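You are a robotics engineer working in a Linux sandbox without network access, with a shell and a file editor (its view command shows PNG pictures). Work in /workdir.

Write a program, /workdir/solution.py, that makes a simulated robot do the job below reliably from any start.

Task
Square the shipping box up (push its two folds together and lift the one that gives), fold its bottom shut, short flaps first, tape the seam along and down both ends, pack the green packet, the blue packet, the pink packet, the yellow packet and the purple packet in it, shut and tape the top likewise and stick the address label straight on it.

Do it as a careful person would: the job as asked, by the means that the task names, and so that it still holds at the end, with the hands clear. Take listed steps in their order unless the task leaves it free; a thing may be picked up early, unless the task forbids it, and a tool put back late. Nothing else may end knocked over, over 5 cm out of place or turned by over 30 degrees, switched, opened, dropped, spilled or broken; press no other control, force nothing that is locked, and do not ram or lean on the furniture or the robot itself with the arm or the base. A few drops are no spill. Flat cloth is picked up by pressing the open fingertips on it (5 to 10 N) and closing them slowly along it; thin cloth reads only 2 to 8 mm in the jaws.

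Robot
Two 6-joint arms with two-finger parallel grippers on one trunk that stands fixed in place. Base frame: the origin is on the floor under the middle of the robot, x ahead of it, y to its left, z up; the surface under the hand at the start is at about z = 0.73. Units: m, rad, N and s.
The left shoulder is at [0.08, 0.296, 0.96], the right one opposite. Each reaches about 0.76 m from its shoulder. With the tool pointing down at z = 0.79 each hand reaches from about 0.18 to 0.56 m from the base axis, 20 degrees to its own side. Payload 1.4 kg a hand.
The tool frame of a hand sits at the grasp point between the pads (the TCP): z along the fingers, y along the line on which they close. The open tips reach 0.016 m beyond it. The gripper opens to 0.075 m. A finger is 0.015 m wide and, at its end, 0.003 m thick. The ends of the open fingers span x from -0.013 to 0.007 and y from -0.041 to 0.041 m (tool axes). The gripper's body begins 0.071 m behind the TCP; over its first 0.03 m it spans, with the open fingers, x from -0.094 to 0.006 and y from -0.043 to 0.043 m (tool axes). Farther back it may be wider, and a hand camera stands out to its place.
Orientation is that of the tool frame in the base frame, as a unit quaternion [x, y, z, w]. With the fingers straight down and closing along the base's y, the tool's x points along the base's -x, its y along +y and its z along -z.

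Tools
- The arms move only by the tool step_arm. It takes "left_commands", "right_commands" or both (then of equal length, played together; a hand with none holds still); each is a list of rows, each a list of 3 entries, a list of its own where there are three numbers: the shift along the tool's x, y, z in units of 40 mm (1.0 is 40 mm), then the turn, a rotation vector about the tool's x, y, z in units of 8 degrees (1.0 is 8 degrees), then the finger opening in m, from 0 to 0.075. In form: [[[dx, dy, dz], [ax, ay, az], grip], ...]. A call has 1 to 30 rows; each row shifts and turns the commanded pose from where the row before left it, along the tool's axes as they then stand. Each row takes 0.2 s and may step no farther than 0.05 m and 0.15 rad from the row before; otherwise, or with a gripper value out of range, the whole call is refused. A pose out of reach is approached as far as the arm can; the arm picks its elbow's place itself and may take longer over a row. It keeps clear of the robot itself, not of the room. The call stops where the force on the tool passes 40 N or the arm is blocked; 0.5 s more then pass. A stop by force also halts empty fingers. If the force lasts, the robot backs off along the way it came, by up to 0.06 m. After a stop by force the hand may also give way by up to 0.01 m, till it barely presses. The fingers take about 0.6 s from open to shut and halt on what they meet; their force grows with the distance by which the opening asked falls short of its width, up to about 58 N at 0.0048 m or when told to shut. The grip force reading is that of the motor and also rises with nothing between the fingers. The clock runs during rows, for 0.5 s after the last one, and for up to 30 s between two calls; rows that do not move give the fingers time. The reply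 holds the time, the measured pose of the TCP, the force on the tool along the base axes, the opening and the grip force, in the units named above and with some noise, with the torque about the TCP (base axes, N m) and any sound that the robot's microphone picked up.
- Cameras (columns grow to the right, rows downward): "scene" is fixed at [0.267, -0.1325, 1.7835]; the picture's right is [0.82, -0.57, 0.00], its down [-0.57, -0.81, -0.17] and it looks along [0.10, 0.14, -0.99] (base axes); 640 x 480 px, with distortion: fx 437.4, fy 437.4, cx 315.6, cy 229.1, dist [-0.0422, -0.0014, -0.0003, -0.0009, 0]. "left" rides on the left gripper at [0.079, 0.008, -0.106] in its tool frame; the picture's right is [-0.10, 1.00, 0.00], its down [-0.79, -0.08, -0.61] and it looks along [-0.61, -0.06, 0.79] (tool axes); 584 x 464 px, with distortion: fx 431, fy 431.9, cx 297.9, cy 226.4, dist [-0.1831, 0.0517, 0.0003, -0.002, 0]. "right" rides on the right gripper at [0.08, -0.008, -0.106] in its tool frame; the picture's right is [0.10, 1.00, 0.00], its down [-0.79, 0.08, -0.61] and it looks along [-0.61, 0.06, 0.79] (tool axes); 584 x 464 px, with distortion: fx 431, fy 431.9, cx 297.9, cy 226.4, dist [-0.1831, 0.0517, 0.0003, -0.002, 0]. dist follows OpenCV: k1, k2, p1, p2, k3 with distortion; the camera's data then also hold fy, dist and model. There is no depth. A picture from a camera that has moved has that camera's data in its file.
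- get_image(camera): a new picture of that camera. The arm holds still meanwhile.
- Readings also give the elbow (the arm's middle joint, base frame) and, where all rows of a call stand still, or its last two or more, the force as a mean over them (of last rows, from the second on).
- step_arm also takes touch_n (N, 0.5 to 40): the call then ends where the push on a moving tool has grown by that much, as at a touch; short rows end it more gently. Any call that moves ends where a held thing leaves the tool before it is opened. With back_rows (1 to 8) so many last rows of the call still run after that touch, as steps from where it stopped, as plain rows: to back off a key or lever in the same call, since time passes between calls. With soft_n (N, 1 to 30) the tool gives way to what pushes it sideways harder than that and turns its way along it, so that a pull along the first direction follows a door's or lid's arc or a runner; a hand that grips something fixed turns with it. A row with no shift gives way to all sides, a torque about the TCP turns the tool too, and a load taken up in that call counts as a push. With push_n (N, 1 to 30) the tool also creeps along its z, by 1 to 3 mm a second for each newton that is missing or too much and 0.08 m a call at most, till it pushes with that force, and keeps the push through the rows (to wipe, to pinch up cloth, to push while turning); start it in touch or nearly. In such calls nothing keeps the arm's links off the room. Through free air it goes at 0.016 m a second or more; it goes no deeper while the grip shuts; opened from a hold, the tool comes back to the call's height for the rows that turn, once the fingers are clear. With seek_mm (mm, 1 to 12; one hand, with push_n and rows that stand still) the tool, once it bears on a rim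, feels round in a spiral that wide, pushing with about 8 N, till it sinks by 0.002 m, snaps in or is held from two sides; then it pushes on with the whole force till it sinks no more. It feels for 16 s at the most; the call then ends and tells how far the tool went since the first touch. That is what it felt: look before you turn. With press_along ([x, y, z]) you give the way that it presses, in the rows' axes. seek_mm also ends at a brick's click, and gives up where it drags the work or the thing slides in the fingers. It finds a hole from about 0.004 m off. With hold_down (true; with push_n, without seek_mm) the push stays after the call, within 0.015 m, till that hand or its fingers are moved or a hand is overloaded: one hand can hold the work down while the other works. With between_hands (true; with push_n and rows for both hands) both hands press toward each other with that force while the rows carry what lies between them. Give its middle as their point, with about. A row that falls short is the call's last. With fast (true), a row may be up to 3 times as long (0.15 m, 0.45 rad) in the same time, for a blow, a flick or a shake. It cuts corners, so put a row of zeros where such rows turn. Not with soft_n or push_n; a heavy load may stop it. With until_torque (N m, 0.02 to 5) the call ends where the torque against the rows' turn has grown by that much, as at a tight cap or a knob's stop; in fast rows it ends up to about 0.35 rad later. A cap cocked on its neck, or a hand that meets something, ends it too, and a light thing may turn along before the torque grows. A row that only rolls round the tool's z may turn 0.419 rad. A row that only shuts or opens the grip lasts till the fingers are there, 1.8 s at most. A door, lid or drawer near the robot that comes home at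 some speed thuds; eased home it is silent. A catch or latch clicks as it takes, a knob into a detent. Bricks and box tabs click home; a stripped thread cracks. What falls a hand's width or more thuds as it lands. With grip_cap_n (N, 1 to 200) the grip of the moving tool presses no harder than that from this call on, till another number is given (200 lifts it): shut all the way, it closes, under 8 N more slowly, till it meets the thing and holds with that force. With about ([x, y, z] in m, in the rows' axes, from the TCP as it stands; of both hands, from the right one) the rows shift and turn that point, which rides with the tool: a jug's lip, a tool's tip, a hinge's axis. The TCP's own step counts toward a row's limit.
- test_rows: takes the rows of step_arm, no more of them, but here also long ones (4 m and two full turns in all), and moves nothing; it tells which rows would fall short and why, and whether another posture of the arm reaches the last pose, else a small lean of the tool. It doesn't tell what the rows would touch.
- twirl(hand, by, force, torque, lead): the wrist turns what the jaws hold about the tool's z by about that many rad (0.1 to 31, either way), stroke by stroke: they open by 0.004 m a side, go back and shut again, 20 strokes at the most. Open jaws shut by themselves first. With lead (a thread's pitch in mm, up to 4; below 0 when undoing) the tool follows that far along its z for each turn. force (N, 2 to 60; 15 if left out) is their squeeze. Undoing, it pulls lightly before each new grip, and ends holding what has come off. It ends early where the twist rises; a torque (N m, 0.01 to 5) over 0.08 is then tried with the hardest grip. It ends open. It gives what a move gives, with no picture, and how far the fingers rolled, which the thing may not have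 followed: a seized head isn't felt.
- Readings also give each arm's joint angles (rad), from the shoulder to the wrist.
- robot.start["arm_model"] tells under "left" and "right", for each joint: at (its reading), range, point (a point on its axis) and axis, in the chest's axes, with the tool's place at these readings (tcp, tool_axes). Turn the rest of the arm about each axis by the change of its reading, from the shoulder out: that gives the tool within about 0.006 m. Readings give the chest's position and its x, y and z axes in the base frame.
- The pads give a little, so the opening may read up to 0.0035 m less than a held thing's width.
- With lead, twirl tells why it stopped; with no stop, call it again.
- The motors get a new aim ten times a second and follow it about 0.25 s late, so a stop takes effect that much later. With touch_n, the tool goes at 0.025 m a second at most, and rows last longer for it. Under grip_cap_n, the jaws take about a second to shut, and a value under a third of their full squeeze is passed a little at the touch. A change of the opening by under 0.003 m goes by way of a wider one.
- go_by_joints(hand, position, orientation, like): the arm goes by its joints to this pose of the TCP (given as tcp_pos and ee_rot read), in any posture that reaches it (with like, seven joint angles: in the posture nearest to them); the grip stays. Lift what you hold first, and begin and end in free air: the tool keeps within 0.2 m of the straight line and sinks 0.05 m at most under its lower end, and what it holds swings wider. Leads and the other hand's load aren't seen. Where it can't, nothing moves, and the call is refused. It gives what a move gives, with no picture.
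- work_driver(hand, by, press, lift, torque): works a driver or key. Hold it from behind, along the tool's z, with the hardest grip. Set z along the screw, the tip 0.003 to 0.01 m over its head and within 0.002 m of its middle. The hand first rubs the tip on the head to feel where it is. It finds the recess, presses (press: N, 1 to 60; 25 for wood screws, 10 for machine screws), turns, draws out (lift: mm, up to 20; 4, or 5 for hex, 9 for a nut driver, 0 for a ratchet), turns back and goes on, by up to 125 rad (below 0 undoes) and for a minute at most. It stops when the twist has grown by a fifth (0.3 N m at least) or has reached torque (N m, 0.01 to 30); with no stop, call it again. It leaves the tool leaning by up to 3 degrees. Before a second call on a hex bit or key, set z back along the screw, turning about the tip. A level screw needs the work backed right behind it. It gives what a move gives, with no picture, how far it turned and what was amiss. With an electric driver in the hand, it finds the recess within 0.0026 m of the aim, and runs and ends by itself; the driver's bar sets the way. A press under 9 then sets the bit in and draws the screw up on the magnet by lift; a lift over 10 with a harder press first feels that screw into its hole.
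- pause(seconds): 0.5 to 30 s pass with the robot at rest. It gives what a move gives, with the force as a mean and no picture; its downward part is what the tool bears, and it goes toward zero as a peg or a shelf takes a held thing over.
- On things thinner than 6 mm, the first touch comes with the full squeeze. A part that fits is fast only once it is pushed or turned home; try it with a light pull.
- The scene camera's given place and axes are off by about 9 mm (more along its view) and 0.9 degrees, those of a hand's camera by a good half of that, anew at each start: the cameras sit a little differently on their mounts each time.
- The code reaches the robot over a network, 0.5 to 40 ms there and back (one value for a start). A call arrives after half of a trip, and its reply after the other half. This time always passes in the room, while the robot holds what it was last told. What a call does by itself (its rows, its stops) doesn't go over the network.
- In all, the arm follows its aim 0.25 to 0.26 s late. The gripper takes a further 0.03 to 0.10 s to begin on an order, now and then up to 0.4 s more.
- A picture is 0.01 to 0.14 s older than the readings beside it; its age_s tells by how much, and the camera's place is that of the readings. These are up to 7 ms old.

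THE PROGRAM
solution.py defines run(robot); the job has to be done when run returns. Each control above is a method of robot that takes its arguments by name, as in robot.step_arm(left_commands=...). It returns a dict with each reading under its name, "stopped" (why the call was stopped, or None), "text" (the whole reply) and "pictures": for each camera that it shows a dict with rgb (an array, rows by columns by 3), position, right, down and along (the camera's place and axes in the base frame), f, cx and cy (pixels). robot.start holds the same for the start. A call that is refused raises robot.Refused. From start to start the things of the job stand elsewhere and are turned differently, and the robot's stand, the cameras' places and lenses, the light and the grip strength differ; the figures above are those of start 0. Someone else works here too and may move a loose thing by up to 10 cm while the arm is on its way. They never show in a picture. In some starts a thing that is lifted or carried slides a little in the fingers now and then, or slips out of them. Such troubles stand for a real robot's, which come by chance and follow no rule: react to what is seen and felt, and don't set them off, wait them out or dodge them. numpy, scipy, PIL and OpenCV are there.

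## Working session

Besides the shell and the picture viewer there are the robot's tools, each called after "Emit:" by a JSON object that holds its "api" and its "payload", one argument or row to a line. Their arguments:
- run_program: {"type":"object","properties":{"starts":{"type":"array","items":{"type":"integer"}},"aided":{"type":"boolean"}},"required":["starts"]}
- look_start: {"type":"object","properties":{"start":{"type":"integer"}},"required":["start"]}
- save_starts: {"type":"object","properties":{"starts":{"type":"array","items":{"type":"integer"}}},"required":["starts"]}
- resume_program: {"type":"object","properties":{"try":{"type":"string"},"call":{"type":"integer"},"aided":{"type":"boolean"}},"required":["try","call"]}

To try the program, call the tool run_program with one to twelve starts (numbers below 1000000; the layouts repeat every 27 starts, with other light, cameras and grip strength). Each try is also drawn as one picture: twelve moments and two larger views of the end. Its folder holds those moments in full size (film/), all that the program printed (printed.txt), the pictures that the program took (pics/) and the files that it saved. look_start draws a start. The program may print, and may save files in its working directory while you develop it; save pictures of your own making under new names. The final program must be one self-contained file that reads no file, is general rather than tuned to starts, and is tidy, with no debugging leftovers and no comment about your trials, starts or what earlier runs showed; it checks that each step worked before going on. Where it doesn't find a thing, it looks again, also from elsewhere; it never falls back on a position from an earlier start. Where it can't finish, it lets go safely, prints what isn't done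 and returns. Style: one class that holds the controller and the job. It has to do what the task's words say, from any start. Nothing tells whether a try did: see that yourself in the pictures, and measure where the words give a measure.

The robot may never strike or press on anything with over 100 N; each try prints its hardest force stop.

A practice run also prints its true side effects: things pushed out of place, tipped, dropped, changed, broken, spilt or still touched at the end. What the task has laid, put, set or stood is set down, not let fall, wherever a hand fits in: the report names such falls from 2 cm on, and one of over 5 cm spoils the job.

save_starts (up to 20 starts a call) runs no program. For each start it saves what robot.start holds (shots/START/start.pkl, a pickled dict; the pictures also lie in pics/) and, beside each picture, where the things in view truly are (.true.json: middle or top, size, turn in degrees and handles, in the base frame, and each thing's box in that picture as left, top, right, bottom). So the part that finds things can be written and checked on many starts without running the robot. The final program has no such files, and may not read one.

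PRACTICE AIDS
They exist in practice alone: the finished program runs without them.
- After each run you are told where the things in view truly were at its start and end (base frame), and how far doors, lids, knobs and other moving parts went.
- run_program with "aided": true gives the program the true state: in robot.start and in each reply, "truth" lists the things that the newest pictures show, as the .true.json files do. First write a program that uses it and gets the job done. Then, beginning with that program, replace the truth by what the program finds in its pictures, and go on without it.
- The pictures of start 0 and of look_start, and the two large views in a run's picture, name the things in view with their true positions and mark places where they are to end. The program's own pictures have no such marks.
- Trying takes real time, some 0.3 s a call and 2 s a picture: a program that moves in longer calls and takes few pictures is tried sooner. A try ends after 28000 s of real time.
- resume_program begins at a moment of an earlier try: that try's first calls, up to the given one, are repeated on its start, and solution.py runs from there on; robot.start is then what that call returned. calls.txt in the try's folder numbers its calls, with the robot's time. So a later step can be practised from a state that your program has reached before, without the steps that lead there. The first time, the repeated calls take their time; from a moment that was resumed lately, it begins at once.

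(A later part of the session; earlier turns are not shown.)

```bash
cd /workdir; cat src/25_room.py src/30_calib.py src/40_box.py
```

```text
    # ---------------------------------------------------------------- clearance

    @staticmethod
    @lru_cache(maxsize=None)
    def hand_shape(opening):
        """Balls on a gripper and its camera, in the tool frame: x, y, z, radius and the room that each wants at work."""
        points = []
        for z in (0.015, 0.005, -0.005, -0.02, -0.04, -0.055):
            back = np.interp(-z, [-0.015, 0, 0.02, 0.04, 0.055], [0.006, 0.019, 0.038, 0.06, 0.092])
            thick = np.interp(-z, [-0.015, 0, 0.02, 0.04, 0.055], [0.002, 0.005, 0.012, 0.022, 0.028])
            points += [(x, s * (opening / 2 + y), z) for x in np.linspace(0.005, -back, 2 + int(back / 0.025))
                       for s in (1, -1) for y in (0, thick)]
        wide = max(0.047, opening / 2 + 0.028)
        points += [(x, y, z) for x in np.linspace(0.006, -0.094, 5) for y in np.linspace(-wide, wide, 5) for z in (-0.064, -0.09)]
        points += [(x, y, z) for x in (0.06, 0.08, 0.1) for y in (-0.025, 0, 0.025) for z in (-0.1, -0.122, -0.145)]
        balls = [(*point, 0.0) for point in points] + [(x, 0, -0.125, 0.01) for x in (0.0, 0.02, 0.04)]
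        balls = np.array(balls + [(-0.045, 0, z, 0.032) for z in (-0.11, -0.13, -0.15, -0.17, -0.2)])
        return np.c_[balls, np.minimum(BERTH, 0.17 * (0.008 - balls[:, 2]))]

    def body(self, hand, q, opening=None):
        """The balls of an arm, its gripper and its cargo in the base frame."""
        tcp, rot, points, spins = self.forward(hand, q + self.offset[hand])
        balls = np.vstack([self.hand_shape(round(self.grip[hand] if opening is None else opening, 3)), self.cargo[hand]])
        balls[:, :3] = tcp + balls[:, :3] @ rot.T
        shares = np.linspace(0.25, 1, 6)[:, None]
        links = np.vstack([points[1] + (points[2] - points[1]) * shares[2:], points[2] + (points[3] - points[2]) * shares, points[4]])
        motor = points[[4, 4, 3]] + SIDE[hand] * spins[4] * [[0.035], [0.07], [0.045]]
        return np.vstack([balls, np.c_[links, np.full((len(links), 2), [0.04, BERTH])], np.c_[motor, np.full((3, 2), [0.033, BERTH])]])

    def blocks(self, box=None, but=()):
        """Everything solid, stacked; the box may be given in another state."""
        found = FIXED + [block for name, blocks in self.things.items() if name not in but for block in blocks]
        box = box or self.box
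        if "box" not in but and box:
            found = found + self.panels(box) + [(box.centre + box.rot @ centre, box.rot @ rot, half) for centre, rot, half in self.packed.values()]
        return tuple(np.array(part) for part in zip(*found))

    def on_table(self, point, margin):
        return point[0] > self.edges[0] + margin and point[1] > self.edges[1] + margin

    @staticmethod
    def gaps(points, blocks):
        """Signed distance of each point from the nearest block."""
        centres, rots, halves = blocks
        beyond = np.abs((points - centres[:, None]) @ rots) - halves[:, None]
        return (np.sqrt((np.maximum(beyond, 0) ** 2).sum(-1)) + np.minimum(beyond.max(-1), 0)).min(0)

    def room(self, balls, blocks, other=None, at_work=True):
        """The least share of its wanted room that any ball has, from blocks and from the other arm's balls."""
        want = balls[:, 4] if at_work else np.full(len(balls), BERTH)
        share = ((self.gaps(balls[:, :3], blocks) - balls[:, 3])[want > 0] / want[want > 0]).min()
        if other is not None:
            share = min(share, ((cdist(balls[:, :3], other[:, :3]) - other[:, 3]).min(1) - balls[:, 3]).min() / (2 * BERTH))
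        return share

    def rate(self, hand, route, scenes, others, floor):
        """How much room a route leaves, to things and to the joints' ends, and its joint readings."""
        path = self.inverse(hand, np.array([way.place for way in route]), np.array([way.rot for way in route]))
        score = min(1.5, self.slack(path) / 0.12)
        for k in self.random.permutation(len(route)):
            if score <= floor:
                break
            score = min(score, self.room(self.body(hand, path[k], route[k].opening), scenes[k], others[k]))
        return score, path

    def choose(self, hand, make, low, high, scenes=None, others=None, first=None, tries=300, enough=1.0, cost=0.0):
        """Search between low and high for the parameters from which make() builds the roomiest route.

        Each parameter may have a cost per unit by which it differs from the first guess.
        """
        low, high = np.array(low, float), np.array(high, float)
        first = (low + high) / 2 if first is None else np.clip(first, low, high)
        best = []
        for i in range(tries):
            if i == 0:
                guess = first
            elif i < tries / 4:
                guess = self.random.uniform(low, high)
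            else:
                parent = best[self.random.integers(len(best) if i < 0.75 * tries else 1)].values
                guess = np.clip(parent + (high - low) * self.random.normal(0, 0.15 - 0.13 * i / tries, len(low)), low, high)
            route, price = make(*guess), np.sum(cost * np.abs(guess - first))
            scenes = scenes or [self.blocks()] * len(route)
            score, path = self.rate(hand, route, scenes, others or [None] * len(route), best[4].score + price if i > 4 else -np.inf)
            best = sorted(best + [Choice(min(score, enough) - price, route, path, guess)], key=lambda choice: -choice.score)[:5]
            if best[0].score >= enough:
                break
        return best[0]

    def travel(self, hand, goal, opening=None, speed=0.2, but=()):
        """Go to joint readings through free air, round whatever is in the way."""
        scene, other = self.blocks(but=but), self.body(OTHER[hand], self.goal[OTHER[hand]])
        openings = {self.grip[hand], self.grip[hand] if opening is None else opening}
        reach = np.array([1.0, 1.0, 0.9, 0.6, 0.5, 0.3])

        def room(q):
            return min(self.room(self.body(hand, q, gap), scene, other, False) for gap in openings)

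        def nearby(q, spread):
            return np.clip(q + self.random.normal(0, spread, 6) / reach, self.low + 0.1, self.high - 0.1)

        def back_out(q):
            branch = [q]
            while room(branch[-1]) < 1.5 and len(branch) < 12:
                branch.append(max([branch[-1]] + [nearby(branch[-1], 0.012) for _ in range(25)], key=room))
            return branch

        trees = [[back_out(q)] for q in (self.goal[hand], goal)]
        marks = np.array(trees[0][0] + trees[1][0])
        tight = np.array([room(q) for q in marks]) - 0.15

        def free(a, b):
            count = int(np.linalg.norm((b - a) * reach) / 0.03) + 1
            for share in self.random.permutation(count) + 1:
                q = a + (b - a) * share / count
                if room(q) < min(1.5, (tight + 5 * np.linalg.norm((marks - q) * reach, axis=1)).min()):
                    return False
            return True

        def length(path):
            return np.linalg.norm(np.diff(path, axis=0) * reach, axis=1).sum()

        path = trees[0][0] + trees[1][0][::-1] if free(trees[0][0][-1], trees[1][0][-1]) else None
        for i in range(3000):
            if path:
                break
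            grown, far = trees[i % 2], trees[1 - i % 2]
            centre = grown[self.random.integers(len(grown))][-1] if i % 3 else (grown[0][-1] + far[0][-1]) / 2
            q = nearby(centre, self.random.uniform(0.03, 0.4))
            branch = min(grown, key=lambda branch: length([branch[-1], q]))
            if free(branch[-1], q):
                grown.append(branch + [q])
                meet = min(far, key=lambda branch: length([branch[-1], q]))
                if free(q, meet[-1]):
                    path = (grown[-1] + meet[::-1])[::1 if i % 2 == 0 else -1]
        if not path:
            raise Setback("no free way for the %s arm" % hand)
        for i in range(30 + 5 * len(path)):
            if len(path) == 2:
                break
            k = self.random.integers(1, len(path) - 1)
            between = path[k - 1] + (path[k + 1] - path[k - 1]) * self.random.uniform()
            moved = path[k] + (between - path[k]) * self.random.uniform(0.1, 0.7) * (self.random.uniform(size=6) < 0.6)
            if free(path[k - 1], path[k + 1]):
                del path[k]
            elif length([path[k - 1], moved, path[k + 1]]) < length(path[k - 1:k + 2]) and free(path[k - 1], moved) \
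                    and free(moved, path[k + 1]):
                path[k] = moved
        if opening is not None:
            self.grip[hand] = opening
        return self.swing(speed, **{hand: path[1:]})
    # ---------------------------------------------------------------- cameras

    def camera_pose(self, name, q=None):
        place, rot = self.mount[name]
        if name == "scene":
            return place, rot
        tcp, tool = self.pose_at(name, self.joints(name) if q is None else q)
        return tcp + tool @ place, tool @ rot

    def look(self, name):
        """A new picture, with the calibrated place of its camera."""
        place, rot = self.camera_pose(name)
        return dict(name=name, rgb=np.ascontiguousarray(self.robot.get_image(camera=name)["pictures"][name]["rgb"]),
                    place=place, rot=rot, q=None if name == "scene" else self.joints(name))

    def project(self, view, points):
        """Pixels of points; those behind the camera or far outside its lens come out negative."""
        matrix, (k1, k2, p1, p2, _) = self.lens[view["name"]]
        local = (points - view["place"]) @ view["rot"]
        depth = np.maximum(local[..., 2], 1e-3)
        x, y = local[..., 0] / depth, local[..., 1] / depth
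        r2 = x * x + y * y
        gain = 1 + k1 * r2 + k2 * r2 * r2
        u = (x * gain + 2 * p1 * x * y + p2 * (r2 + 2 * x * x)) * matrix[0, 0] + matrix[0, 2]
        v = (y * gain + 2 * p2 * x * y + p1 * (r2 + 2 * y * y)) * matrix[1, 1] + matrix[1, 2]
        return np.where((r2 < 1.5)[..., None], np.stack([u, v], -1), -99.0)

    def undistort(self, view, pixels):
        matrix, dist = self.lens[view["name"]]
        pixels = np.asarray(pixels, float).reshape(-1, 1, 2)
        return cv2.undistortPointsIter(pixels, matrix, dist, None, None, (3, 30, 1e-6))[:, 0]

    def rays(self, view, pixels):
        flat = self.undistort(view, pixels)
        rays = np.c_[flat, np.ones(len(flat))] @ view["rot"].T
        return rays / np.linalg.norm(rays, axis=1)[:, None]

    def on_plane(self, view, pixels, height):
        rays = self.rays(view, pixels)
        return view["place"] + rays * ((height - view["place"][2]) / rays[:, 2:])

    def clear_of_gripper(self, view):
        """Mask of the pixels that the open gripper does not cover."""
        mask = np.full(view["rgb"].shape[:2], 255, np.uint8)
        if view["name"] in HANDS:
            place, rot = self.mount[view["name"]]
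            own = dict(name=view["name"], place=place, rot=rot)
            hulls = [[(x, s * y, z) for x, y, z in ((0.012, 0.033, 0.02), (0.012, 0.048, 0.02), (-0.02, 0.033, 0.02),
                                                   (0.012, 0.062, -0.06), (-0.07, 0.033, -0.07), (0.012, 0.033, -0.07),
                                                   (-0.07, 0.09, -0.07))] for s in (1, -1)]
            for hull in hulls:
                pixels = self.project(own, np.array(hull))
                cv2.fillConvexPoly(mask, cv2.convexHull(pixels[pixels[:, 1] > 0].astype(np.int32)), 0)
            mask[int(0.77 * len(mask)):] = 0
        return mask

    # ---------------------------------------------------------------- calibration

    def find_tracks(self, views):
        """Features seen in three or more views: rows of (view, point, x, y) and a first guess of the points."""
        sift, matcher = cv2.SIFT_create(1500, contrastThreshold=0.012, enable_precise_upscale=True), cv2.BFMatcher()
        found = []
        for view in views:
            grey = cv2.cvtColor(view["rgb"], cv2.COLOR_RGB2GRAY)
            keys, codes = sift.detectAndCompute(grey, self.clear_of_gripper(view))
            found.append((self.undistort(view, [key.pt for key in keys]), np.sqrt(codes / codes.sum(1)[:, None])))
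        parent = {}

        def root(node):
            while parent.setdefault(node, node) != node:
                node = parent[node]
            return node

        for i, (flat_i, codes_i) in enumerate(found):
            for k, (flat_k, codes_k) in enumerate(found[:i]):
                pairs = np.array([(a.queryIdx, a.trainIdx) for a, b in matcher.knnMatch(codes_i, codes_k, k=2)
                                  if a.distance < 0.75 * b.distance])
                if len(pairs) < 10:
                    continue
                good = cv2.findEssentialMat(flat_i[pairs[:, 0]], flat_k[pairs[:, 1]], np.eye(3), cv2.RANSAC, 0.999, 0.0025)[1]
                if good is not None and good.sum() >= 10:
                    for a, b in pairs[good[:, 0] > 0]:
                        parent[root((i, a))] = root((k, b))
        groups = {}
        for node in list(parent):
            groups.setdefault(root(node), []).append(node)
        rows, points = [], []
        for group in groups.values():
            if len(group) < 3 or len({i for i, _ in group}) < len(group):
                continue
            rays = np.array([unit(views[i]["rot"] @ np.r_[found[i][0][a], 1]) for i, a in group])
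            eyes = np.array([views[i]["place"] for i, _ in group])
            across = np.eye(3) - rays[:, :, None] * rays[:, None]
            if np.linalg.eigvalsh(across.sum(0))[0] < 0.03:
                continue
            point = np.linalg.solve(across.sum(0), np.einsum("nij,nj->i", across, eyes))
            agree = np.sum((point - eyes) * rays, 1) / np.linalg.norm(point - eyes, axis=1)
            if 0.65 < point[2] < 1.15 and agree.min() > np.cos(0.14):
                rows += [(i, len(points), *found[i][0][a]) for i, a in group]
                points.append(point)
        return np.array(rows), np.array(points)

    def adjust(self, views, rows, points):
        """Bundle adjustment for the joints' offsets and the cameras' mounts. Returns good features per view."""
        count = len(views)
        cam, pt, seen = rows[:, 0].astype(int), rows[:, 1].astype(int), rows[:, 2:]
        places, rots = np.array([v["place"] for v in views]), np.array([v["rot"] for v in views])
        given = dict(self.mount)
        slot = {"left": 6 * count, "right": 6 * count + 12, "scene": 6 * count + 24}
        arm_spread = np.r_[np.radians([1.5, 0.7, 0.7, 2.5, 2.5, 3.0]), 0.004, 0.004, 0.007, np.radians([0.35] * 3)]
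        spread = np.r_[arm_spread, arm_spread, [0.01] * 3, np.radians([0.8] * 3)]
        unknown = np.zeros(30)
        for i in range(30):
            arm = points[pt] - places[cam]
            local = np.einsum("nji,nj->ni", rots[cam], arm)
            error = (local[:, :2] / local[:, 2:] - seen) * 430
            lens = np.zeros((len(local), 2, 3))
            lens[:, 0, 0] = lens[:, 1, 1] = 430 / local[:, 2]
            lens[:, :, 2] = -430 * local[:, :2] / local[:, 2:] ** 2
            by_point = lens @ rots[cam].transpose(0, 2, 1)
            by_cam = np.concatenate([-by_point, by_point @ skew(arm)], 2)
            size = np.linalg.norm(error, axis=1)
            scale = max(0.5, 20 * 0.78 ** i)
            weight = (1 / (1 + (size / scale) ** 2) / scale ** 2)[:, None, None]
            normal, slope = np.zeros((6 * count + 30, 6 * count + 30)), np.zeros(6 * count + 30)
            point_normal, point_slope = np.tile(np.eye(3) * 100, (len(points), 1, 1)), np.zeros((len(points), 3))
            np.add.at(point_normal, pt, weight * by_point.transpose(0, 2, 1) @ by_point)
            np.add.at(point_slope, pt, np.einsum("nij,ni->nj", by_point * weight, error))
            link = np.zeros((count + 5, len(points), 6, 3))
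            link[cam, pt] = weight * by_cam.transpose(0, 2, 1) @ by_point
            for k, view in enumerate(views):
                name, own = view["name"], slice(6 * k, 6 * k + 6)
                jac = (by_cam * np.sqrt(weight))[cam == k].reshape(-1, 6)
                normal[own, own] += jac.T @ jac
                slope[own] += jac.T @ (error * np.sqrt(weight[:, 0]))[cam == k].ravel()
                place, rot = self.camera_pose(name, view["q"])
                jac = np.zeros((6, len(slope)))
                jac[:, own] = np.eye(6)
                if name == "scene":
                    jac[:, slot[name]:] = -np.eye(6)
                    trust = np.full(6, 1e4)
                else:
                    _, tool, pivots, spins = self.forward(name, self.true_joints(name, view["q"]))
                    jac[:, slot[name]:slot[name] + 6] = -np.vstack([cross(spins, place - pivots).T, spins.T])
                    jac[:, slot[name] + 6:slot[name] + 12] = -np.kron(np.eye(2), tool)
                    trust = 1 / np.r_[[0.0007] * 3, np.radians([0.12] * 3)]
                jac *= trust[:, None]
                normal += jac.T @ jac
                slope += jac.T @ (np.r_[places[k] - place, turn_of(rots[k] @ rot.T)] * trust)
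            normal[-30:, -30:] += np.diag(spread ** -2.0)
            slope[-30:] += unknown / spread ** 2
            inverse = np.linalg.inv(point_normal)
            reduced = (link @ inverse).transpose(0, 2, 1, 3).reshape(len(slope), -1)
            link = link.transpose(0, 2, 1, 3).reshape(len(slope), -1)
            step = -np.linalg.solve(normal - reduced @ link.T, slope - reduced @ point_slope.ravel())
            points = points - np.einsum("nij,nj->ni", inverse, point_slope + (link.T @ step).reshape(-1, 3))
            moves = step[:-30].reshape(-1, 6)
            places, rots = places + moves[:, :3], Rotation.from_rotvec(moves[:, 3:]).as_matrix() @ rots
            unknown += step[-30:]
            self.offset = {"left": unknown[:6].copy(), "right": unknown[12:18].copy()}
            for name, change in (("left", unknown[6:12]), ("right", unknown[18:24]), ("scene", unknown[24:])):
                self.mount[name] = (given[name][0] + change[:3], turn(change[3:]) @ given[name][1])
        for view, place, rot in zip(views, places, rots):
            view["place"], view["rot"] = place, rot
        return np.bincount(cam[size < 1.5], minlength=count)

    def calibrate(self):
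        """Look at the table from many postures and work out where the hands and the cameras truly are."""
        self.swing(left=PARK, right=PARK)
        views = [self.look("scene")]
        for hand in HANDS:
            for q in TOUR - np.eye(6)[0] * (0.3 if hand == "left" else 0.0):
                self.swing(**{hand: q})
                views.append(self.look(hand))
            self.swing(**{hand: PARK})
        self.adjust(views, *self.find_tracks(views))
        return views

    def shift_frame(self, rot, shift, views=()):
        """Restate the arms, the scene camera and the views in a frame moved by rot and shift."""
        self.base = (rot @ self.base[0], rot @ self.base[1] + shift)
        self.mount["scene"] = (rot @ self.mount["scene"][0] + shift, rot @ self.mount["scene"][1])
        for view in views:
            view["place"], view["rot"] = rot @ view["place"] + shift, rot @ view["rot"]


    # ---------------------------------------------------------------- the box's shape

    @staticmethod
    def panels(box):
        """Blocks of the four walls, the bottom's flaps and the top's. Axes: along the crease, away from it, outward."""
        lean = np.array([-np.cos(np.radians(box.skew)), np.sin(np.radians(box.skew)), 0])
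        side = np.array([lean[1], -lean[0], 0])
        along, outward = np.array([lean, -lean, X, -X]), np.array([side, -side, -Y, Y])
        middle = np.array([X * LENGTH, -X * LENGTH, -lean * WIDTH, lean * WIDTH]) / 2 + outward * CARD / 2
        span = np.array([WIDTH, WIDTH, LENGTH, LENGTH]) / 2
        blocks = [(middle[i], np.column_stack([along[i], Z, outward[i]]), (span[i], HALF_HEIGHT[i], CARD / 2)) for i in range(4)]
        for end, up in enumerate((-Z, Z)):
            for i, angle in enumerate(np.radians(box.flaps[end])):
                away, face = up * np.cos(angle) - outward[i] * np.sin(angle), outward[i] * np.cos(angle) + up * np.sin(angle)
                blocks.append((middle[i] + up * HALF_HEIGHT[i] + away * FLAP / 2, np.column_stack([along[i], away, face]),
                               (span[i] - 0.003, FLAP / 2, CARD / 2)))
        return [(box.centre + box.rot @ centre, box.rot @ rot, np.array(half)) for centre, rot, half in blocks]
```

```bash
cd /workdir; cat src/45_square.py src/50_turn.py src/55_flaps.py
```

```text
    # ---------------------------------------------------------------- squaring

    @staticmethod
    def flat_frame(box):
        """The point on the table under the flat box's left fold, and axes that run ahead, to the left and up."""
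        frame = about(Z, heading(box.rot[:, 0]) - 90)
        return np.r_[box.centre[:2], TABLE] + frame @ Y * (LENGTH + WIDTH) / 2, frame

    def slide_flat(self, origin, frame):
        """Press on the flat box with both hands and draw it over the table."""
        start = self.flat_frame(self.box)
        routes = {}
        for hand, y in (("left", -0.04), ("right", -0.25)):
            def route(*angles):
                return [touch(o + f @ [-0.03, y, z], f @ leaning(*angles), 0.0, -Z * push) for (o, f), z, push in (
                    (start, 0.04, 0), (start, 0.018, 0), (start, 0.009, 3), ((origin, frame), 0.009, 3), ((origin, frame), 0.04, 0))]
            choice = self.choose(hand, route, [0, -20, -40], [40, 30, 40], first=[15, 0 if hand == "left" else 20, 0])
            self.travel(hand, choice.path[0], 0.0)
            routes[hand] = choice.route
        for k, speed in ((1, 0.08), (2, 0.02), (3, 0.05), (4, 0.06)):
            self.move(speed, **{hand: route[k] for hand, route in routes.items()})

    def tips(self, hand):
        place, rot = self.pose(hand)
        return place + rot[:, 2] * 0.015

    def span(self):
        return np.linalg.norm(self.tips("left") - self.tips("right"))

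    @staticmethod
    def fold_ways(frame, left, right, force, skew=0.0, down=0.0):
        """Waypoints for shut fingertips on the two folds, pushing them together."""
        push = unit(left - right) * force
        opened = np.clip((skew - 20) / 100, 0, 1.1)
        return dict(left=touch(left, frame @ leaning(10, -27 - 13 * opened, 15), 0.0, -push - Z * down),
                    right=touch(right, frame @ leaning(24 - 4 * opened, 29 + opened, -18), 0.0, push - Z * down))

    def move_both(self, speed, steps):
        return self.move(speed, **{hand: [step[hand] for step in steps] for hand in HANDS})

    def square_once(self, height, spot):
        """Push the folds together, lift them till the walls give, and open the box beyond square. False if it stayed flat."""
        origin, frame = self.flat_frame(self.box)

        def flat(out, lifts, force=0.0, down=0.0):
            return self.fold_ways(frame, origin + frame @ [0.0, out, lifts[0]],
                                  origin + frame @ [0.0, -LENGTH - WIDTH - out, lifts[1]], force, 0, down)

        def arc(skew, tilt, force, out=0.0):
            long = LENGTH * np.array([0, np.cos(np.radians(tilt)), np.sin(np.radians(tilt))])
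            short = WIDTH * np.array([0, -np.cos(np.radians(skew - tilt)), np.sin(np.radians(skew - tilt))])
            share = np.clip((skew - 30) / 60, 0, 1)
            hinge = origin + frame @ [0.0, -LENGTH, 0.0045] + share * np.r_[spot - (origin - frame[:, 1] * LENGTH / 2)[:2], 0]
            apart = unit(long - short) * out
            return self.fold_ways(frame, hinge + frame @ (long + apart * [1, 1, 0]), hinge + frame @ (short - apart), force, skew)

        for hand, way in flat(0.012, (0.03, 0.03)).items():
            self.travel(hand, self.posture(hand, *way[:2]), 0.0)
        self.move_both(0.02, [flat(0.012, (0.002, 0.002), down=2)])
        level = np.array([self.tips(hand)[2] for hand in HANDS]) - TABLE + [0.0, height]
        self.move_both(0.02, [flat(0.012, level + 0.001), flat(0.003, level, 1), flat(0.003, level, 5)])
        self.say('level', level, [self.tips(hand)[2] - TABLE for hand in HANDS], self.span())
        if self.span() > 0.395:
            self.move_both(0.04, [flat(0.003, level + [0.03, 0.026], 7)])
        if self.span() > 0.395:
            self.move_both(0.1, [flat(0.003, level + [0.03, 0.026], 12)])
            before = self.span()
            self.move_both(0.1, [flat(0.003, level + [0.03, 0.026], 27)] * 2); true_box(self, ())
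            self.move_both(0.05, [arc(27, 11, 22), arc(38, 14, 11)]); true_box(self, ())
            self.say('span', before, self.span())
            if 0.33 < self.span() < before - 0.008:
                self.move_both(0.09, [arc(55, 16, 6), arc(75, 19, 4), arc(95, 23, 3), arc(115, 28, 3), arc(135, 33, 4)]); true_box(self, ())
                self.state = self.robot.pause(seconds=8); true_box(self, ())
                away = arc(88, 0.7, 0, 0.035)
                self.move_both(0.09, [arc(120, 26, 2), arc(108, 17, 1.5), arc(96, 6, 1), arc(90, 0.7, 0.3), away,
                                      {hand: way._replace(place=way.place + Z * 0.02) for hand, way in away.items()}])
                return True
            if self.span() > 0.33:
                self.move_both(0.06, [flat(0.003, level + 0.01, 5), flat(0.003, level + 0.001, 2), flat(0.014, level + 0.003)])
        self.move_both(0.08, [flat(0.014, (0.04, 0.04))])
        return False

    # ---------------------------------------------------------------- turning the box

    def set_on_table(self, box, lift=0.0):
        """The same box with its lowest corner on the table, or so far above it."""
        lowest = min(centre[2] - np.abs(rot[2]) @ half for centre, rot, half in self.panels(box))
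        return box._replace(centre=box.centre + Z * (TABLE + lift - lowest))

    def side_for(self, hand, pair):
        """Of two facing walls or flaps, the one on that hand's side."""
        return max(pair, key=lambda index: SIDE[hand] * self.panels(self.box)[index][0][1])

    def plan_turn(self, pair, spot, swing, roll, driver, raised=0.0, spins=(-180, 180)):
        """Routes that hold the box between two walls as in a lathe, roll it, swing it round and set it down at a spot.

        The driver's open fingertips roll it; the other hand's shut fingers are a pivot.
        """
        box = self.box
        axis = self.panels(box)[self.side_for("left", pair)][1][:, 2]
        shares = np.r_[0, 0, np.linspace(0, 1, 7), 1, 1]
        lifts = np.r_[0, 0, [0.03] * 7, 0, 0]
        outs = np.r_[0.025, [0] * 9, 0.025]
        states = [self.set_on_table(box._replace(centre=box.centre + (np.r_[spot, 0] - box.centre) * share,
                                                 rot=about(Z, swing * share) @ about(axis, roll * share) @ box.rot), up)
                  for share, up in zip(shares, lifts)]
        scenes = [self.blocks(state) for state in states]

        def grips(hand):
            for state, share, out in zip(states, shares, outs):
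                centre, rot, _ = self.panels(state)[self.side_for(hand, pair)]
                yield centre + rot[:, 2] * (CARD / 2 + out) + rot[:, 1] * raised, rot, share

        def drive(held, spin, *leans):
            return [touch(point, rot @ about(Z, spin) @ about(Y, 180 + np.interp(share, [0, 1], leans)), OPEN)
                    for point, rot, share in held]

        def pivot(held, spin, across, down):
            return [touch(point, about(Z, heading(-rot[:, 2]) + across) @ about(Y, 90 + down) @ about(Z, spin), 0.0)
                    for point, rot, _ in held]

        return states, {
            driver: self.choose(driver, partial(drive, list(grips(driver))), [spins[0], -42, -42], [spins[1], 42, 42], scenes),
            OTHER[driver]: self.choose(OTHER[driver], partial(pivot, list(grips(OTHER[driver]))), [-110, -35, 0], [110, 35, 40],
                                       scenes)}

    def turn_box(self, states, choices, squeeze=7.0):
        routes = {hand: choice.route for hand, choice in choices.items()}
        for hand, choice in choices.items():
            self.travel(hand, choice.path[0], choice.route[0].opening)
        pressed = {hand: [way._replace(push=unit(far.place + far.rot[:, 2] * 0.015 - way.place - way.rot[:, 2] * 0.015) * squeeze)
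                          for way, far in zip(routes[hand], routes[OTHER[hand]])] for hand in HANDS}
        self.move(0.04, **{hand: [routes[hand][1], pressed[hand][1]] for hand in HANDS}); slips(self)
        for part in (slice(2, 3), slice(3, 5), slice(5, 7), slice(7, 9), slice(9, 10)):
            self.move(0.08, **{hand: route[part] for hand, route in pressed.items()}); slips(self)
        self.move(0.05, **{hand: route[-2:] for hand, route in routes.items()})
        self.box = states[-1]

    def steer_box(self, spot, swing):
        """Pinch an upright long flap and slide the box to a spot, swinging it round."""
        box = self.box
        states = [box._replace(centre=box.centre + np.r_[spot - box.centre[:2], 0] * share, rot=about(Z, swing * share) @ box.rot)
                  for share in np.r_[0, np.linspace(0, 1, 5), 1]]

        def route(index, spin, along, lean):
            ways = []
            for state, depth in zip(states, [-0.025] + [0.02] * 5 + [-0.025]):
                centre, rot, _ = self.panels(state)[4 + 4 * self.upper_end() + index]
                tool = axes(-rot[:, 1], rot[:, 2] * spin) @ about(Y, lean)
                ways.append(touch(centre + rot @ [along, FLAP / 2 - depth, 0], tool, 0.04))
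            return ways

        scenes = [self.blocks(state) for state in states]
        hand, choice = max(((hand, self.choose(hand, partial(route, index, spin), [-0.08, -60], [0.08, 60], scenes, tries=50))
                            for hand in HANDS for index in (2, 3) for spin in (1, -1)), key=lambda found: found[1].score)
        self.say("steer", hand, choice.score, choice.values)
        self.travel(hand, choice.path[0], 0.04)
        self.move(0.07, **{hand: choice.route[1]})
        self.fingers(4, **{hand: 0.0})
        self.move(0.1, wait=1, **{hand: [way._replace(opening=0.0) for way in choice.route[2:-1]]})
        self.fingers(3, **{hand: 0.04})
        self.move(0.1, **{hand: choice.route[-1]})
        self.box = states[-1]

    # ---------------------------------------------------------------- flaps

    def upper_end(self):
        return int(self.box.rot[2, 2] > 0)

    def seam(self):
        """The middle of the box's upper face, and axes along the seam (away and to the left), across it and up."""
        along = self.box.rot[:, 0] * np.sign(self.box.rot[:, 0] @ [1, 1, 0])
        return self.box.centre + Z * (HALF_HEIGHT[2] + CARD / 2), about(Z, heading(along))

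    def with_flaps(self, angles):
        """The box with some of its upper flaps (index -> angle) set anew."""
        flaps = self.box.flaps.astype(float)
        for index, angle in angles.items():
            flaps[self.upper_end(), index] = angle
        return self.box._replace(flaps=flaps)

    def fold_tracks(self, pair, onward):
        """States of the box as two facing flaps fold together, and for each hand the point of its flap and the push on it.

        The pushes cancel. They trail the flaps' turn, so that the flap that stands more upright bears the greater moment.
        """
        angles = (0, 0, 14, 30, 48, *onward)
        states = [self.with_flaps(dict.fromkeys(pair, angle)) for angle in angles]
        tracks = {hand: [] for hand in HANDS}
        for k, (state, angle) in enumerate(zip(states, angles)):
            for hand in HANDS:
                centre, rot, half = self.panels(state)[4 + 4 * self.upper_end() + self.side_for(hand, pair)]
                push = rot @ [0, np.interp(angle, [0, 30, 60, 100], [0.1, 0.5, 0.5, 0.0]), -1] * np.interp(angle, *CREASE)
                reach = REACH[pair[0]]
                tracks[hand].append((centre + rot @ [0, reach - FLAP / 2, 0.003 if k else 0.025], push * 2 * half[0] / reach))
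        return states, tracks

    def plan_fold(self, hand, pair, states, track, others):
        """A route on which the shut fingertips follow a track on their flap."""
        outward = self.panels(self.box)[self.side_for(hand, pair)][1][:, 2]
        along = cross(Z, outward)
        angles = np.array([state.flaps[self.upper_end(), self.side_for(hand, pair)] for state in states])

        def route(spin, twist, *leans):
            inward, sideways = np.interp(angles, [0, 92, 145], leans[:3]), np.interp(angles, [0, 92, 145], leans[3:])
            return [touch(point, about(outward, sideways[k]) @ about(along, inward[k]) @ axes(-Z, along)
                          @ about(Z, spin + twist * angles[k] / angles[-1]), 0.0, push) for k, (point, push) in enumerate(track)]

        scenes, plans = [self.blocks(state) for state in states], []
        for spin in (165, 90, 150, 0, -90):
            plans.append(self.choose(hand, route, [spin - 45, -40, 40, 10, -15, -45, -45, -30], [spin + 45, 40, 70, 60, 40, 45, 45, 30],
                                     scenes, others, first=[spin, 0, 50, 38, 12, 0, 0, 0], tries=250))
            if plans[-1].score > 0.85:
                break
        return max(plans, key=lambda plan: plan.score)

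    def plan_short(self, deepest):
        """Routes for both hands; the first keeps to its own side of the box."""
        states, tracks = self.fold_tracks((0, 1), (72, 92, (92 + deepest) / 2, deepest))
        middle, frame = self.seam()
        fence = np.array([(*middle + frame @ [0.016, b, h], 0, 0) for b in np.arange(-0.08, 0.09, 0.02) for h in np.arange(0, 0.2, 0.02)])
        right = self.plan_fold("right", (0, 1), states, tracks["right"], [fence] * len(states))
        return dict(right=right, left=self.plan_fold("left", (0, 1), states, tracks["left"], [self.body("right", q, 0.0) for q in right.path]))

    def fold_short(self, deepest=144, hold=10):
        """Fold both short flaps and hold them overbent till they stay."""
        plans = self.plan_short(deepest)
        self.say("short", *[(plan.score, plan.values) for plan in plans.values()])
        for hand, plan in plans.items():
            self.travel(hand, plan.path[0], 0.0)
        for part in (slice(1, 5), slice(5, None)):
            self.move(0.07, **{hand: plan.route[part] for hand, plan in plans.items()}); true_box(self, ())
        self.state = self.robot.pause(seconds=hold); true_box(self, ())
        self.move(0.1, **{hand: [way._replace(push=np.zeros(3)) for way in plan.route[-2:3:-1]] for hand, plan in plans.items()}); true_box(self, ())

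    def astride(self, point, slant, pitch, push=np.zeros(3), opening=0.0, tilt=0.0):
        """The right hand with its right fingertip on a point and the other, raised by a tilt, toward the far side of the seam."""
        tool = self.seam()[1] @ about(Z, slant) @ about(X, tilt) @ about(Y, 90 + pitch)
        return touch(point + tool[:, 1] * opening / 2, tool, opening, np.r_[push, cross(tool @ [0, -opening / 2, 0.015], push)])

    def fold_long(self):
        """Fold both long flaps and leave the right hand's fingers spread on the two, clear of the tape's start."""
        states, tracks = self.fold_tracks((2, 3), (68, 90, 90))
        along = self.seam()[1][:, 0]
        shares = [state.flaps[self.upper_end(), self.side_for("right", (2, 3))] / 90 for state in states]
        openings = [0.0] * (len(states) - 1) + [SPREAD]

        def route(shift, slant, pitch, first_slant, first_pitch):
            return [self.astride(point + along * shift, np.interp(share, [0, 1], [first_slant, slant]),
                                 np.interp(share, [0, 1], [first_pitch, pitch]), push, opening)
                    for (point, push), share, opening in zip(tracks["right"], shares, openings)]

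        right = self.choose("right", route, [0.0, 42, 42, 55, 10], [0.08, 54, 75, 90, 25], [self.blocks(state) for state in states],
                            [None] * (len(states) - 1) + [self.gun_sweep(slice(5))], first=[0.05, 50, 62, 65, 18], tries=400,
                            cost=np.array([1, 0.003, 0.008, 0, 0]))
        left = self.plan_fold("left", (2, 3), states, [(point + along * right.values[0], push) for point, push in tracks["left"]],
                              [self.body("right", q, opening) for q, opening in zip(right.path, openings)])
        self.say("long", left.score, left.values, right.score, right.values)
        self.travel("right", right.path[0], 0.0)
        self.travel("left", left.path[0], 0.0)
        for part in (slice(1, 5), slice(5, 7)):
            self.move(0.06, left=left.route[part], right=right.route[part]); true_box(self, ())
        point, push = tracks["right"][-1]
        spread = partial(self.astride, point + along * right.values[0], *right.values[1:3], push * 1.15)
        self.move(0.06, right=[spread(0.0, 10)] + [spread(SPREAD * share, 10) for share in (0.2, 0.4, 0.6, 0.8, 1, 1, 1)]); astraddle(self)
        hold = self.bear_down("right", right.route[-1], 13.5)
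        self.move(0.06, right=hold); astraddle(self)
        off = left.route[-1]._replace(push=np.zeros(3))
        self.move(0.06, left=[off, off._replace(place=off.place - off.rot[:, 2] * 0.02 + Z * 0.01)]); astraddle(self)
```

```bash
cd /workdir; cat src/60_gun.py src/65_tape.py src/70_pack.py src/75_label.py
```

```text
    # ---------------------------------------------------------------- the tape gun

    @staticmethod
    def gun_blocks(centre, rot):
        return [(centre + rot @ middle, rot, np.array(half)) for middle, half in GUN_PARTS]

    def set_gun(self, centre, rot):
        self.gun = (centre, rot)
        self.things["gun"] = self.gun_blocks(centre, rot)

    @staticmethod
    def gun_grasp(lean, backward):
        """The TCP and the tool's axes in the gun's frame."""
        return touch(HANDLE, leaning(lean, 0, 180 * backward))[:2]

    def set_held(self, held):
        """Note how the left hand holds the gun."""
        self.held = held
        ring = np.array([(np.cos(a), np.sin(a), 0) for a in np.arange(0, 6.28, 0.524)])
        outline = np.vstack([ROLL + ring * ROLL_RADIUS, [(0.1, -0.05, 0), (0.127, -0.026, 0), (-0.02, -0.035, 0)]])
        points = np.vstack([outline + Z * GUN_HEIGHT, outline - Z * GUN_HEIGHT])
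        want = np.minimum(BERTH, 0.06 * np.linalg.norm((points - ROLLER)[:, :2], axis=1))
        balls = np.vstack([np.c_[points, 0 * want, want], [(*ROLLER + Z * z, ROLLER_RADIUS, 0) for z in (-0.018, 0.018)],
                           [(u, -0.0175, 0, 0.016, 0.01) for u in (-0.14, -0.11, -0.08)]])
        balls[:, :3] = (balls[:, :3] - held[0]) @ held[1]
        self.cargo["left"] = balls
        self.load["left"] = (GUN_MASS, (GUN_BALANCE - held[0]) @ held[1])

    def gun_way(self, place, rot, point=np.zeros(3), push=np.zeros(3)):
        """The waypoint that brings a point of the held gun to a place, pushing there."""
        arm = rot @ (point - self.held[0])
        return Way(place - arm, rot @ self.held[1], None, np.r_[push, np.cross(arm, push)])

    def gun_pose(self):
        place, tool = self.pose("left")
        rot = tool @ self.held[1].T
        return place - rot @ self.held[0], rot

    def grasp_route(self, centre, rot, lean, backward):
        place, tool = self.gun_grasp(lean, backward)
        return [Way(centre + rot @ place + Z * height, rot @ tool, 0.05) for height in (0.07, 0.0)]

    def take_gun(self, lean, backward):
        centre, rot = self.gun
        over, down = self.grasp_route(centre, rot, lean, backward)
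        self.travel("left", self.posture("left", *over[:2]), 0.05)
        self.move(0.08, left=down)
        self.fingers(5, left=0.0)
        place, tool = self.pose("left")
        held = rot.T @ (place - centre)
        held[1] = HANDLE[1]
        self.set_held((held, axes(rot.T @ tool[:, 2] * [1, 0, 1], -Y if backward else Y)))
        del self.things["gun"]
        self.move(0.05, left=self.gun_way(centre + Z * 0.05, rot))

    def lay_gun(self, centre, rot):
        over = self.gun_way(centre + Z * 0.05, rot)
        self.travel("left", self.posture("left", *over[:2]), speed=0.15)
        self.move(0.06, left=self.gun_way(centre + Z * 0.012, rot))
        self.move(0.02, left=self.gun_way(centre - Z * 0.002, rot))
        centre, rot = self.gun_pose()
        self.load["left"], self.cargo["left"] = None, np.zeros((0, 5))
        self.fingers(2, left=0.0)
        self.fingers(4, left=0.05)
        place, tool = self.target("left")
        self.move(0.08, left=Way(place + Z * 0.07, tool))
        self.set_gun(np.r_[centre[:2], TABLE + GUN_HEIGHT], about(Z, heading(rot[:, 0])))

    def park_gun(self, left_of):
        """Move the gun to a place to the left of the work where it can be taken either way round."""
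        self.gun_home = home, home_rot = self.gun
        nearest = (home + home_rot @ [-0.155, 0, 0])[0] - 0.01
        outline = np.array([(-0.155, -0.03, 0), (-0.02, -0.05, 0), (-0.02, 0.06, 0), (0.09, 0.06, 0), (0.153, -0.063, 0)])

        def pose(x, y, yaw):
            rot = about(Z, yaw)
            corners = outline @ rot.T
            return np.array([nearest + x - corners[:, 0].min(), left_of + y - corners[:, 1].min(), home[2]]), rot

        def route(lean, *rest):
            return (self.grasp_route(home, home_rot, lean, False) + self.grasp_route(*pose(*rest), lean, False)
                    + self.grasp_route(*pose(*rest), BACKWARD_LEAN, True))

        choice = self.choose("left", route, [0, -0.05, 0, -100], [45, 0.06, 0.08, -10], [self.blocks(but=["gun"])] * 6,
                             first=[20, 0.02, 0, -30], tries=400)
        self.say("park", choice.score, choice.values)
        self.gun_lean, self.gun_rest = choice.values[0], pose(*choice.values[1:])
        self.take_gun(self.gun_lean, False)
        self.lay_gun(*self.gun_rest)

    def return_gun(self):
        self.take_gun(self.gun_lean, False)
        self.lay_gun(*self.gun_home)

    # ---------------------------------------------------------------- taping

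    def roller_way(self, along, height, tilt, normal=0.0, force=0.0):
        """The gun, nose down and tilted, with its roller on a point of the box; the surface's normal is turned from upright."""
        middle, frame = self.seam()
        outward = frame @ about(Y, normal) @ Z
        rot = frame @ about(Y, -tilt) @ np.column_stack([-Z, -X, Y])
        return self.gun_way(middle + frame @ [along, 0, height] + outward * ROLLER_RADIUS, rot, ROLLER, -outward * force)

    def tape_route(self):
        """The gun's poses from the near wall over the top to the far wall, the cut and the way back."""
        return [self.roller_way(*place) for place in (
            (-END - 0.025, -TAIL, 0, -90), (-END, -TAIL, 0, -90), (-END, 0.008, 0, -90), (-END + 0.03, 0, 0), (-0.06, 0, 0),
            (0, 0, -10), (0.06, 0, -25), (0.085, 0, LAST_TILT), (END + 0.015, 0, LAST_TILT), (END, -TAIL, LAST_TILT, 90),
            (END + 0.02, -TAIL, CUT_TILT, 90), (END + 0.02, 0.015, CUT_TILT, 90))]

    def gun_sweep(self, part):
        """The balls that the left arm and the gun fill on a part of the taping route."""
        kept = self.held, self.load["left"], self.cargo["left"]
        self.set_held(self.gun_grasp(BACKWARD_LEAN, True))
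        balls = np.vstack([self.body("left", self.inverse("left", *way[:2]), 0.022) for way in self.tape_route()[part]])
        self.held, self.load["left"], self.cargo["left"] = kept
        return balls

    def roller(self):
        """Where the roller's axle is, along the seam, across it and above it."""
        (middle, frame), (centre, rot) = self.seam(), self.gun_pose()
        return (centre + rot @ ROLLER - middle) @ frame

    def tape_seam(self):
        """Roll the tape up the near wall, along the seam and down the far wall, and cut it. The right hand holds the box."""
        way, (middle, frame) = self.roller_way, self.seam()

        def roll(*ways, speed=0.05):
            self.move(speed, left=list(ways)); where(self)
            return str(self.state.get("heard"))

        def aside(along, *angles):
            return [self.astride(middle + frame @ [along, -0.062, height], *angles) for height in (0.025, 0.002)]

        hold = self.choose("right", aside, [-0.04, 40, 30], [0.03, 110, 70], others=[self.gun_sweep(slice(4, None))] * 2)
        self.say("hold", hold.score, hold.values)
        self.travel("left", self.posture("left", *self.tape_route()[0][:2]), speed=0.15)
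        roll(way(-END, -TAIL, 0, -90), way(-END, -TAIL, 0, -90, WALL_PRESS), speed=0.03)
        roll(way(-END, -0.01, 0, -90, WALL_PRESS), way(-END, 0.008, 0, -90, 2.5), speed=0.04)
        if self.roller()[0] < -END:
            raise Setback("the roller didn't get onto the box")
        roll(way(-END + 0.03, 0, 0, 0, TOP_PRESS), way(-0.06, 0, 0, 0, TOP_PRESS))
        place, tool = self.target("right")
        self.move(0.12, right=[Way(place, tool), Way(place + Z * 0.02, tool), hold.route[0], self.bear_down("right", hold.route[1], 12)])
        roll(way(0, 0, -10, 0, TOP_PRESS), way(0.06, 0, -25, 0, TOP_PRESS), way(0.085, 0, LAST_TILT, 0, TOP_PRESS))
        lead = self.roller()[0] - 0.085
        roll(way(END - lead, 0, LAST_TILT, 0, TOP_PRESS), way(END + 0.012 - lead, 0, LAST_TILT, 0, 4.5), speed=0.04)
        if self.roller()[2] > 0.003:
            raise Setback("the roller didn't get over the far edge")
        roll(way(END, -0.02, LAST_TILT, 90), way(END, -0.02, LAST_TILT, 90, WALL_PRESS), way(END, -TAIL, LAST_TILT, 90, WALL_PRESS), speed=0.04)
        roll(way(END, -TAIL, CUT_TILT, 90, 2.0), speed=0.04)
        roll(*self.tape_route()[-2:], speed=0.08)
        self.move(0.12, right=hold.route[::-1])

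    # ---------------------------------------------------------------- packing

    def plan_pick(self, name, hand, pose, tries=100):
        """The best grasp across a packet's width, as upright as may be."""
        (centre, rot), (_, width, height) = pose, PACKETS[name]

        def route(spin, lean, off, side):
            tool = rot @ about(Z, spin + off) @ leaning(lean, side)
            point = centre + Z * (height / 2 - BITE) + tool[:, 2] * [0.008, 0.008, 0]
            return [touch(point + Z * up, tool, width + 0.022) for up in (0.045, 0.0)]

        scenes = [self.blocks(but=[name])] * 2
        return max((self.choose(hand, partial(route, spin), [-35, -18, -12], [52, 18, 12], scenes, first=[0, 0, 0],
                                tries=tries, cost=np.array([0.003, 0.005, 0.01])) for spin in (0, 180)),
                   key=lambda choice: choice.score)

    def inside(self, along, across, height):
        middle, frame = self.seam()
        return np.r_[middle[:2], FLOOR] + frame @ [along, across, height]

    def plan_place(self, name, hand):
        """A way down into the box that ends with the packet's lowest edge on its slot, or as little above it as the hand allows."""
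        (middle, frame), (_, width, height), (*slot, turned) = self.seam(), PACKETS[name], SLOTS[name]

        def route(spin, lean, side, yaw, across, hover, first_lean, first_side, *entry):
            lying = frame @ about(Z, turned + yaw)
            tool, first = (lying @ about(X, s) @ about(Y, -a) @ leaning(0, 0, spin) for a, s in ((lean, side), (first_lean, first_side)))
            edge = -Y * np.sign(side) * width / 2
            point = edge + about(X, side) @ (Z * (height - BITE) - edge) + X * 0.008 * np.sin(np.radians(lean))
            down, over = self.inside(*np.add(slot, [0, across, hover])) + lying @ point, middle + frame @ [*entry, FLAP + 0.05]
            twist = turn_of(first.T @ tool)
            return [touch(over + (down - over) * share, first @ turn(twist * min(1.0, 1.5 * share)), width + 0.008)
                    for share in (0, 0.25, 0.5, 0.78, 1)]

        most = np.array([45, 28, 8, 0.004, 0.012, 45, 40, 0.06, 0.04])
        return max((self.choose(hand, partial(route, spin), -most * (np.arange(9) != 4), most, first=np.zeros(9), tries=800,
                                cost=np.array([0.001, 0.003, 0.005, 10, 5, 0.0005, 0.0005, 0.3, 0.3])) for spin in (0, 180)),
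                   key=lambda choice: choice.score)

    def drag(self, name, places):
        """Press on a packet and draw it to where one of the hands that have a way into the box can grasp it."""
        (centre, rot, half), scene = self.things[name][0], self.blocks(but=[name])
        outline = np.array([(u, v, 0.5) for u in (-1, -0.5, 0, 0.5, 1) for v in (-1, 0, 1)]) * half @ rot.T + centre

        def free(shift):
            gaps = [self.gaps(outline + shift * share, scene).min() for share in np.linspace(0, 1, 7)]
            return min(gaps) > min(0.012, gaps[0] - 0.001) and self.on_table(centre + shift, 0.05)

        def route(shift, u, v, spin, yaw, lean, last_lean):
            point = centre + rot @ [u, v, half[2]]
            return [touch(point + shift * share + Z * up, about(Z, yaw) @ about(Y, 180 - lean - (last_lean - lean) * share) @ about(Z, spin),
                          0.0, -Z * push)
                    for share, up, push in ((0, 0.025, 0), (0, 0.003, 0), (0, 0.001, 3.5), (0.5, 0.001, 3.5), (1, 0.001, 3.5), (1, 0.025, 0))]

        shifts = [about(Z, yaw) @ X * length for length in (0.04, 0.08, 0.12, 0.17) for yaw in range(0, 360, 20)]
        shifts = [shift for shift in shifts if shift[0] < 0.05 and free(shift)]
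        worth = [max(self.plan_pick(name, hand, (centre + shift, rot), tries=24).score for hand in places) - np.linalg.norm(shift)
                 for shift in shifts]
        plans = []
        for k in np.argsort(worth)[::-1][:12]:
            for hand in HANDS:
                ahead = heading(centre - ARM_ROOT * [1, SIDE[hand], 1])
                plan = self.choose(hand, partial(route, shifts[k]), [-0.6 * half[0], -0.4 * half[1], -180, ahead - 60, 0, 0],
                                   [0.6 * half[0], 0.4 * half[1], 180, ahead + 60, 65, 65], tries=250, cost=np.array([4, 8, 0, 0, 0, 0]))
                plans.append((min(plan.score, 0.6), worth[k], hand, plan, shifts[k]))
            if max(plan[0] for plan in plans) >= 0.6:
                break
        score, _, hand, plan, shift = max(plans, key=lambda plan: plan[:2], default=(0,) * 5)
        self.say("drag", name, hand, score, _, shift, plan and plan.values)
        if score < 0.25:
            raise Setback("the %s packet is out of reach" % name)
        self.travel(hand, plan.path[0], 0.0)
        self.move(0.025, **{hand: plan.route[1:3]})
        self.move(0.06, **{hand: plan.route[3:5] + [plan.route[4]._replace(push=np.zeros(3)), plan.route[5]]})
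        self.things[name] = [(centre + shift, rot, half)]

    def carry(self, name, hand, pick, place):
        """Grasp a packet and set it down in the box. The loosened jaws let it turn flat as it meets its slot."""
        centre, rot, half = self.things[name][0]
        self.travel(hand, pick.path[0], pick.route[0].opening)
        self.move(0.06, **{hand: pick.route[1]})
        self.fingers(3, dict(grip_cap_n=22), **{hand: 0.0})
        tcp, tool = self.pose(hand)
        corners = np.array([(u, v, w) for u in (-1, 0, 1) for v in (-1, 1) for w in (-1, 1)]) * half @ rot.T + centre
        self.cargo[hand] = np.c_[(corners - tcp) @ tool, np.zeros((len(corners), 2))]
        del self.things[name]
        self.move(0.08, **{hand: pick.route[0]._replace(opening=0.0)})
        self.travel(hand, place.path[0]); self.note(name)
        way_in = [way._replace(opening=0.0) for way in place.route]
        self.move(0.12, **{hand: way_in[1:-1]}); self.note(name)
        self.move(0.04, 1, dict(grip_cap_n=4), **{hand: way_in[-1]}); self.note(name)
        self.cargo[hand] = np.zeros((0, 5))
        self.move(0.1, 2, dict(grip_cap_n=200), **{hand: place.route[-1]}); self.note(name)
        if name == "green":
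            self.shove(hand, place.route[-1].rot)
        self.move(0.14, **{hand: place.route[-2::-1]}); self.note(name)

    def shove(self, hand, tool):
        """Push the first packet against the near wall, where the hand can't set it down, by opening the fingers beside it."""
        for part in ([(0.008, 0.048, None), (-0.03, 0.048, 0.0)], [(-0.03, 0.017, 0.0), (-0.015, 0.017, 0.03), (-0.008, 0.017, OPEN)]):
            self.move(0.06, 1, **{hand: [touch(self.inside(0, across, height), tool, opening) for across, height, opening in part]}); self.note("green")

    def pack(self, name):
        places = {hand: self.plan_place(name, hand) for hand in HANDS}
        self.say("places", name, [(place.score, place.values) for place in places.values()])
        places = {hand: place for hand, place in places.items() if place.score > 0.35}
        for _ in range(5):
            pose = self.find_packet(name)
            picks = {hand: self.plan_pick(name, hand, pose) for hand in places}
            hand = max(picks, key=lambda hand: min(picks[hand].score, places[hand].score + 0.2))
            self.say("pack", name, hand, picks[hand].score, picks[hand].values)
            if picks[hand].score > 0.5:
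                self.travel(OTHER[hand], PARK)
                self.carry(name, hand, picks[hand], places[hand])
                centre, rot = self.find_packet(name)
                self.packed[name] = (self.box.rot.T @ (centre - self.box.centre), self.box.rot.T @ rot, self.things.pop(name)[0][2])
                return
            self.drag(name, places)
        raise Setback("the %s packet can't be grasped" % name)

    # ---------------------------------------------------------------- the label

    @staticmethod
    def nip(point, frame, pitch, roll, opening):
        """The jaws one above the other, pitched down along the frame's x, with the lower fingertip on a point."""
        tool = frame @ about(Y, 90 + pitch) @ about(Z, roll)
        return touch(point + tool[:, 1] * np.sign(tool[2, 1]) * opening / 2, tool, opening)

    def take_label(self):
        """Pinch the end that overhangs the feeder and peel the label off. Returns the hand's pitch and roll."""
        centre, rot = self.label

        def route(roll, pitch):
            return [self.nip(centre + rot @ [along - LABEL[0] / 2, 0, height], rot, pitch, roll, opening) for along, height, opening in (
                (-0.025, -0.018, 0.045), (PINCH - 0.002, -0.02, 0.045), (PINCH - 0.001, -0.004, 0.02), (PINCH - 0.001, -0.002, 0.0),
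                (PINCH + 0.02, 0.07, 0.0), (PINCH + 0.02, 0.13, 0.0))]

        roll, choice = max(((roll, self.choose("right", partial(route, roll), [38], [70], [self.blocks(but=["feeder"])] * 6, first=[40],
                                               tries=30, cost=0.01)) for roll in (90, -90)), key=lambda found: found[1].score)
        self.say("label", roll, choice.score, choice.values)
        self.travel("right", choice.path[0], 0.045)
        self.move(0.04, right=choice.route[1]); sheet(self, "right")
        self.move(0.03, right=choice.route[2]); sheet(self, "right")
        self.move(0.03, 3, right=choice.route[3]); sheet(self, "right")
        self.move(0.04, right=choice.route[4]); sheet(self, "right")
        self.move(0.06, right=choice.route[5]); sheet(self, "right", "scene")
        return choice.values[0], roll

    def stick_label(self, pitch, roll):
        """Lay the label on the left flap, free end first, press that down, let go and pat it all over."""
        middle, frame = self.seam()
        spot, free = middle + frame @ [0, 0.041, 0], LABEL[0] - PINCH

        def lay(angle, back=0.0, up=0.0, opening=0.0):
            point = spot + frame @ (X * (LABEL[0] / 2 - back) - about(Y, angle) @ X * free + Z * up)
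            return self.nip(point, frame, 40, roll, opening)

        def pats(*angles):
            return [touch(spot + frame @ [along, 0, up], frame @ leaning(*angles), 0.05) for along in (0.045, 0.022, 0.0, -0.022, -0.045)
                    for up in (0.012, 0.001)]

        self.travel("right", self.posture("right", *lay(55, up=0.04)[:2]), speed=0.15); sheet(self, "right", "scene")
        for angle in (55, 40, 20, 3):
            self.move(0.04, right=lay(angle)); sheet(self, "right")
        right = self.body("right", self.goal["right"], 0.02)
        choice = self.choose("left", pats, [-30, -45, -15], [30, 10, 15], others=[right] * 4 + [None] * 6, first=[0, -15, 0])
        self.say("pat", choice.score, choice.values)
        down = [self.bear_down("left", way, 5) if k % 2 else way for k, way in enumerate(choice.route)]
        self.travel("left", choice.path[0], 0.05); sheet(self, "left")
        self.move(0.06, left=down[1:3][:1] + [choice.route[1]] + down[2:4]); sheet(self, "left", "right")
        self.move(0.05, 3, right=lay(3, opening=0.016)); sheet(self, "right")
        self.move(0.04, right=lay(3, 0.035, 0.004, 0.016)); sheet(self, "right")
        self.move(0.1, right=lay(3, 0.05, 0.05, 0.016)); sheet(self, "right")
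        self.travel("right", PARK)
        for k in (4, 6, 8):
            self.move(0.08, left=[choice.route[k - 1], down[k - 2], down[k], down[k + 1]]); sheet(self)
        self.move(0.08, left=[choice.route[9], choice.route[8]]); sheet(self, "left")
```

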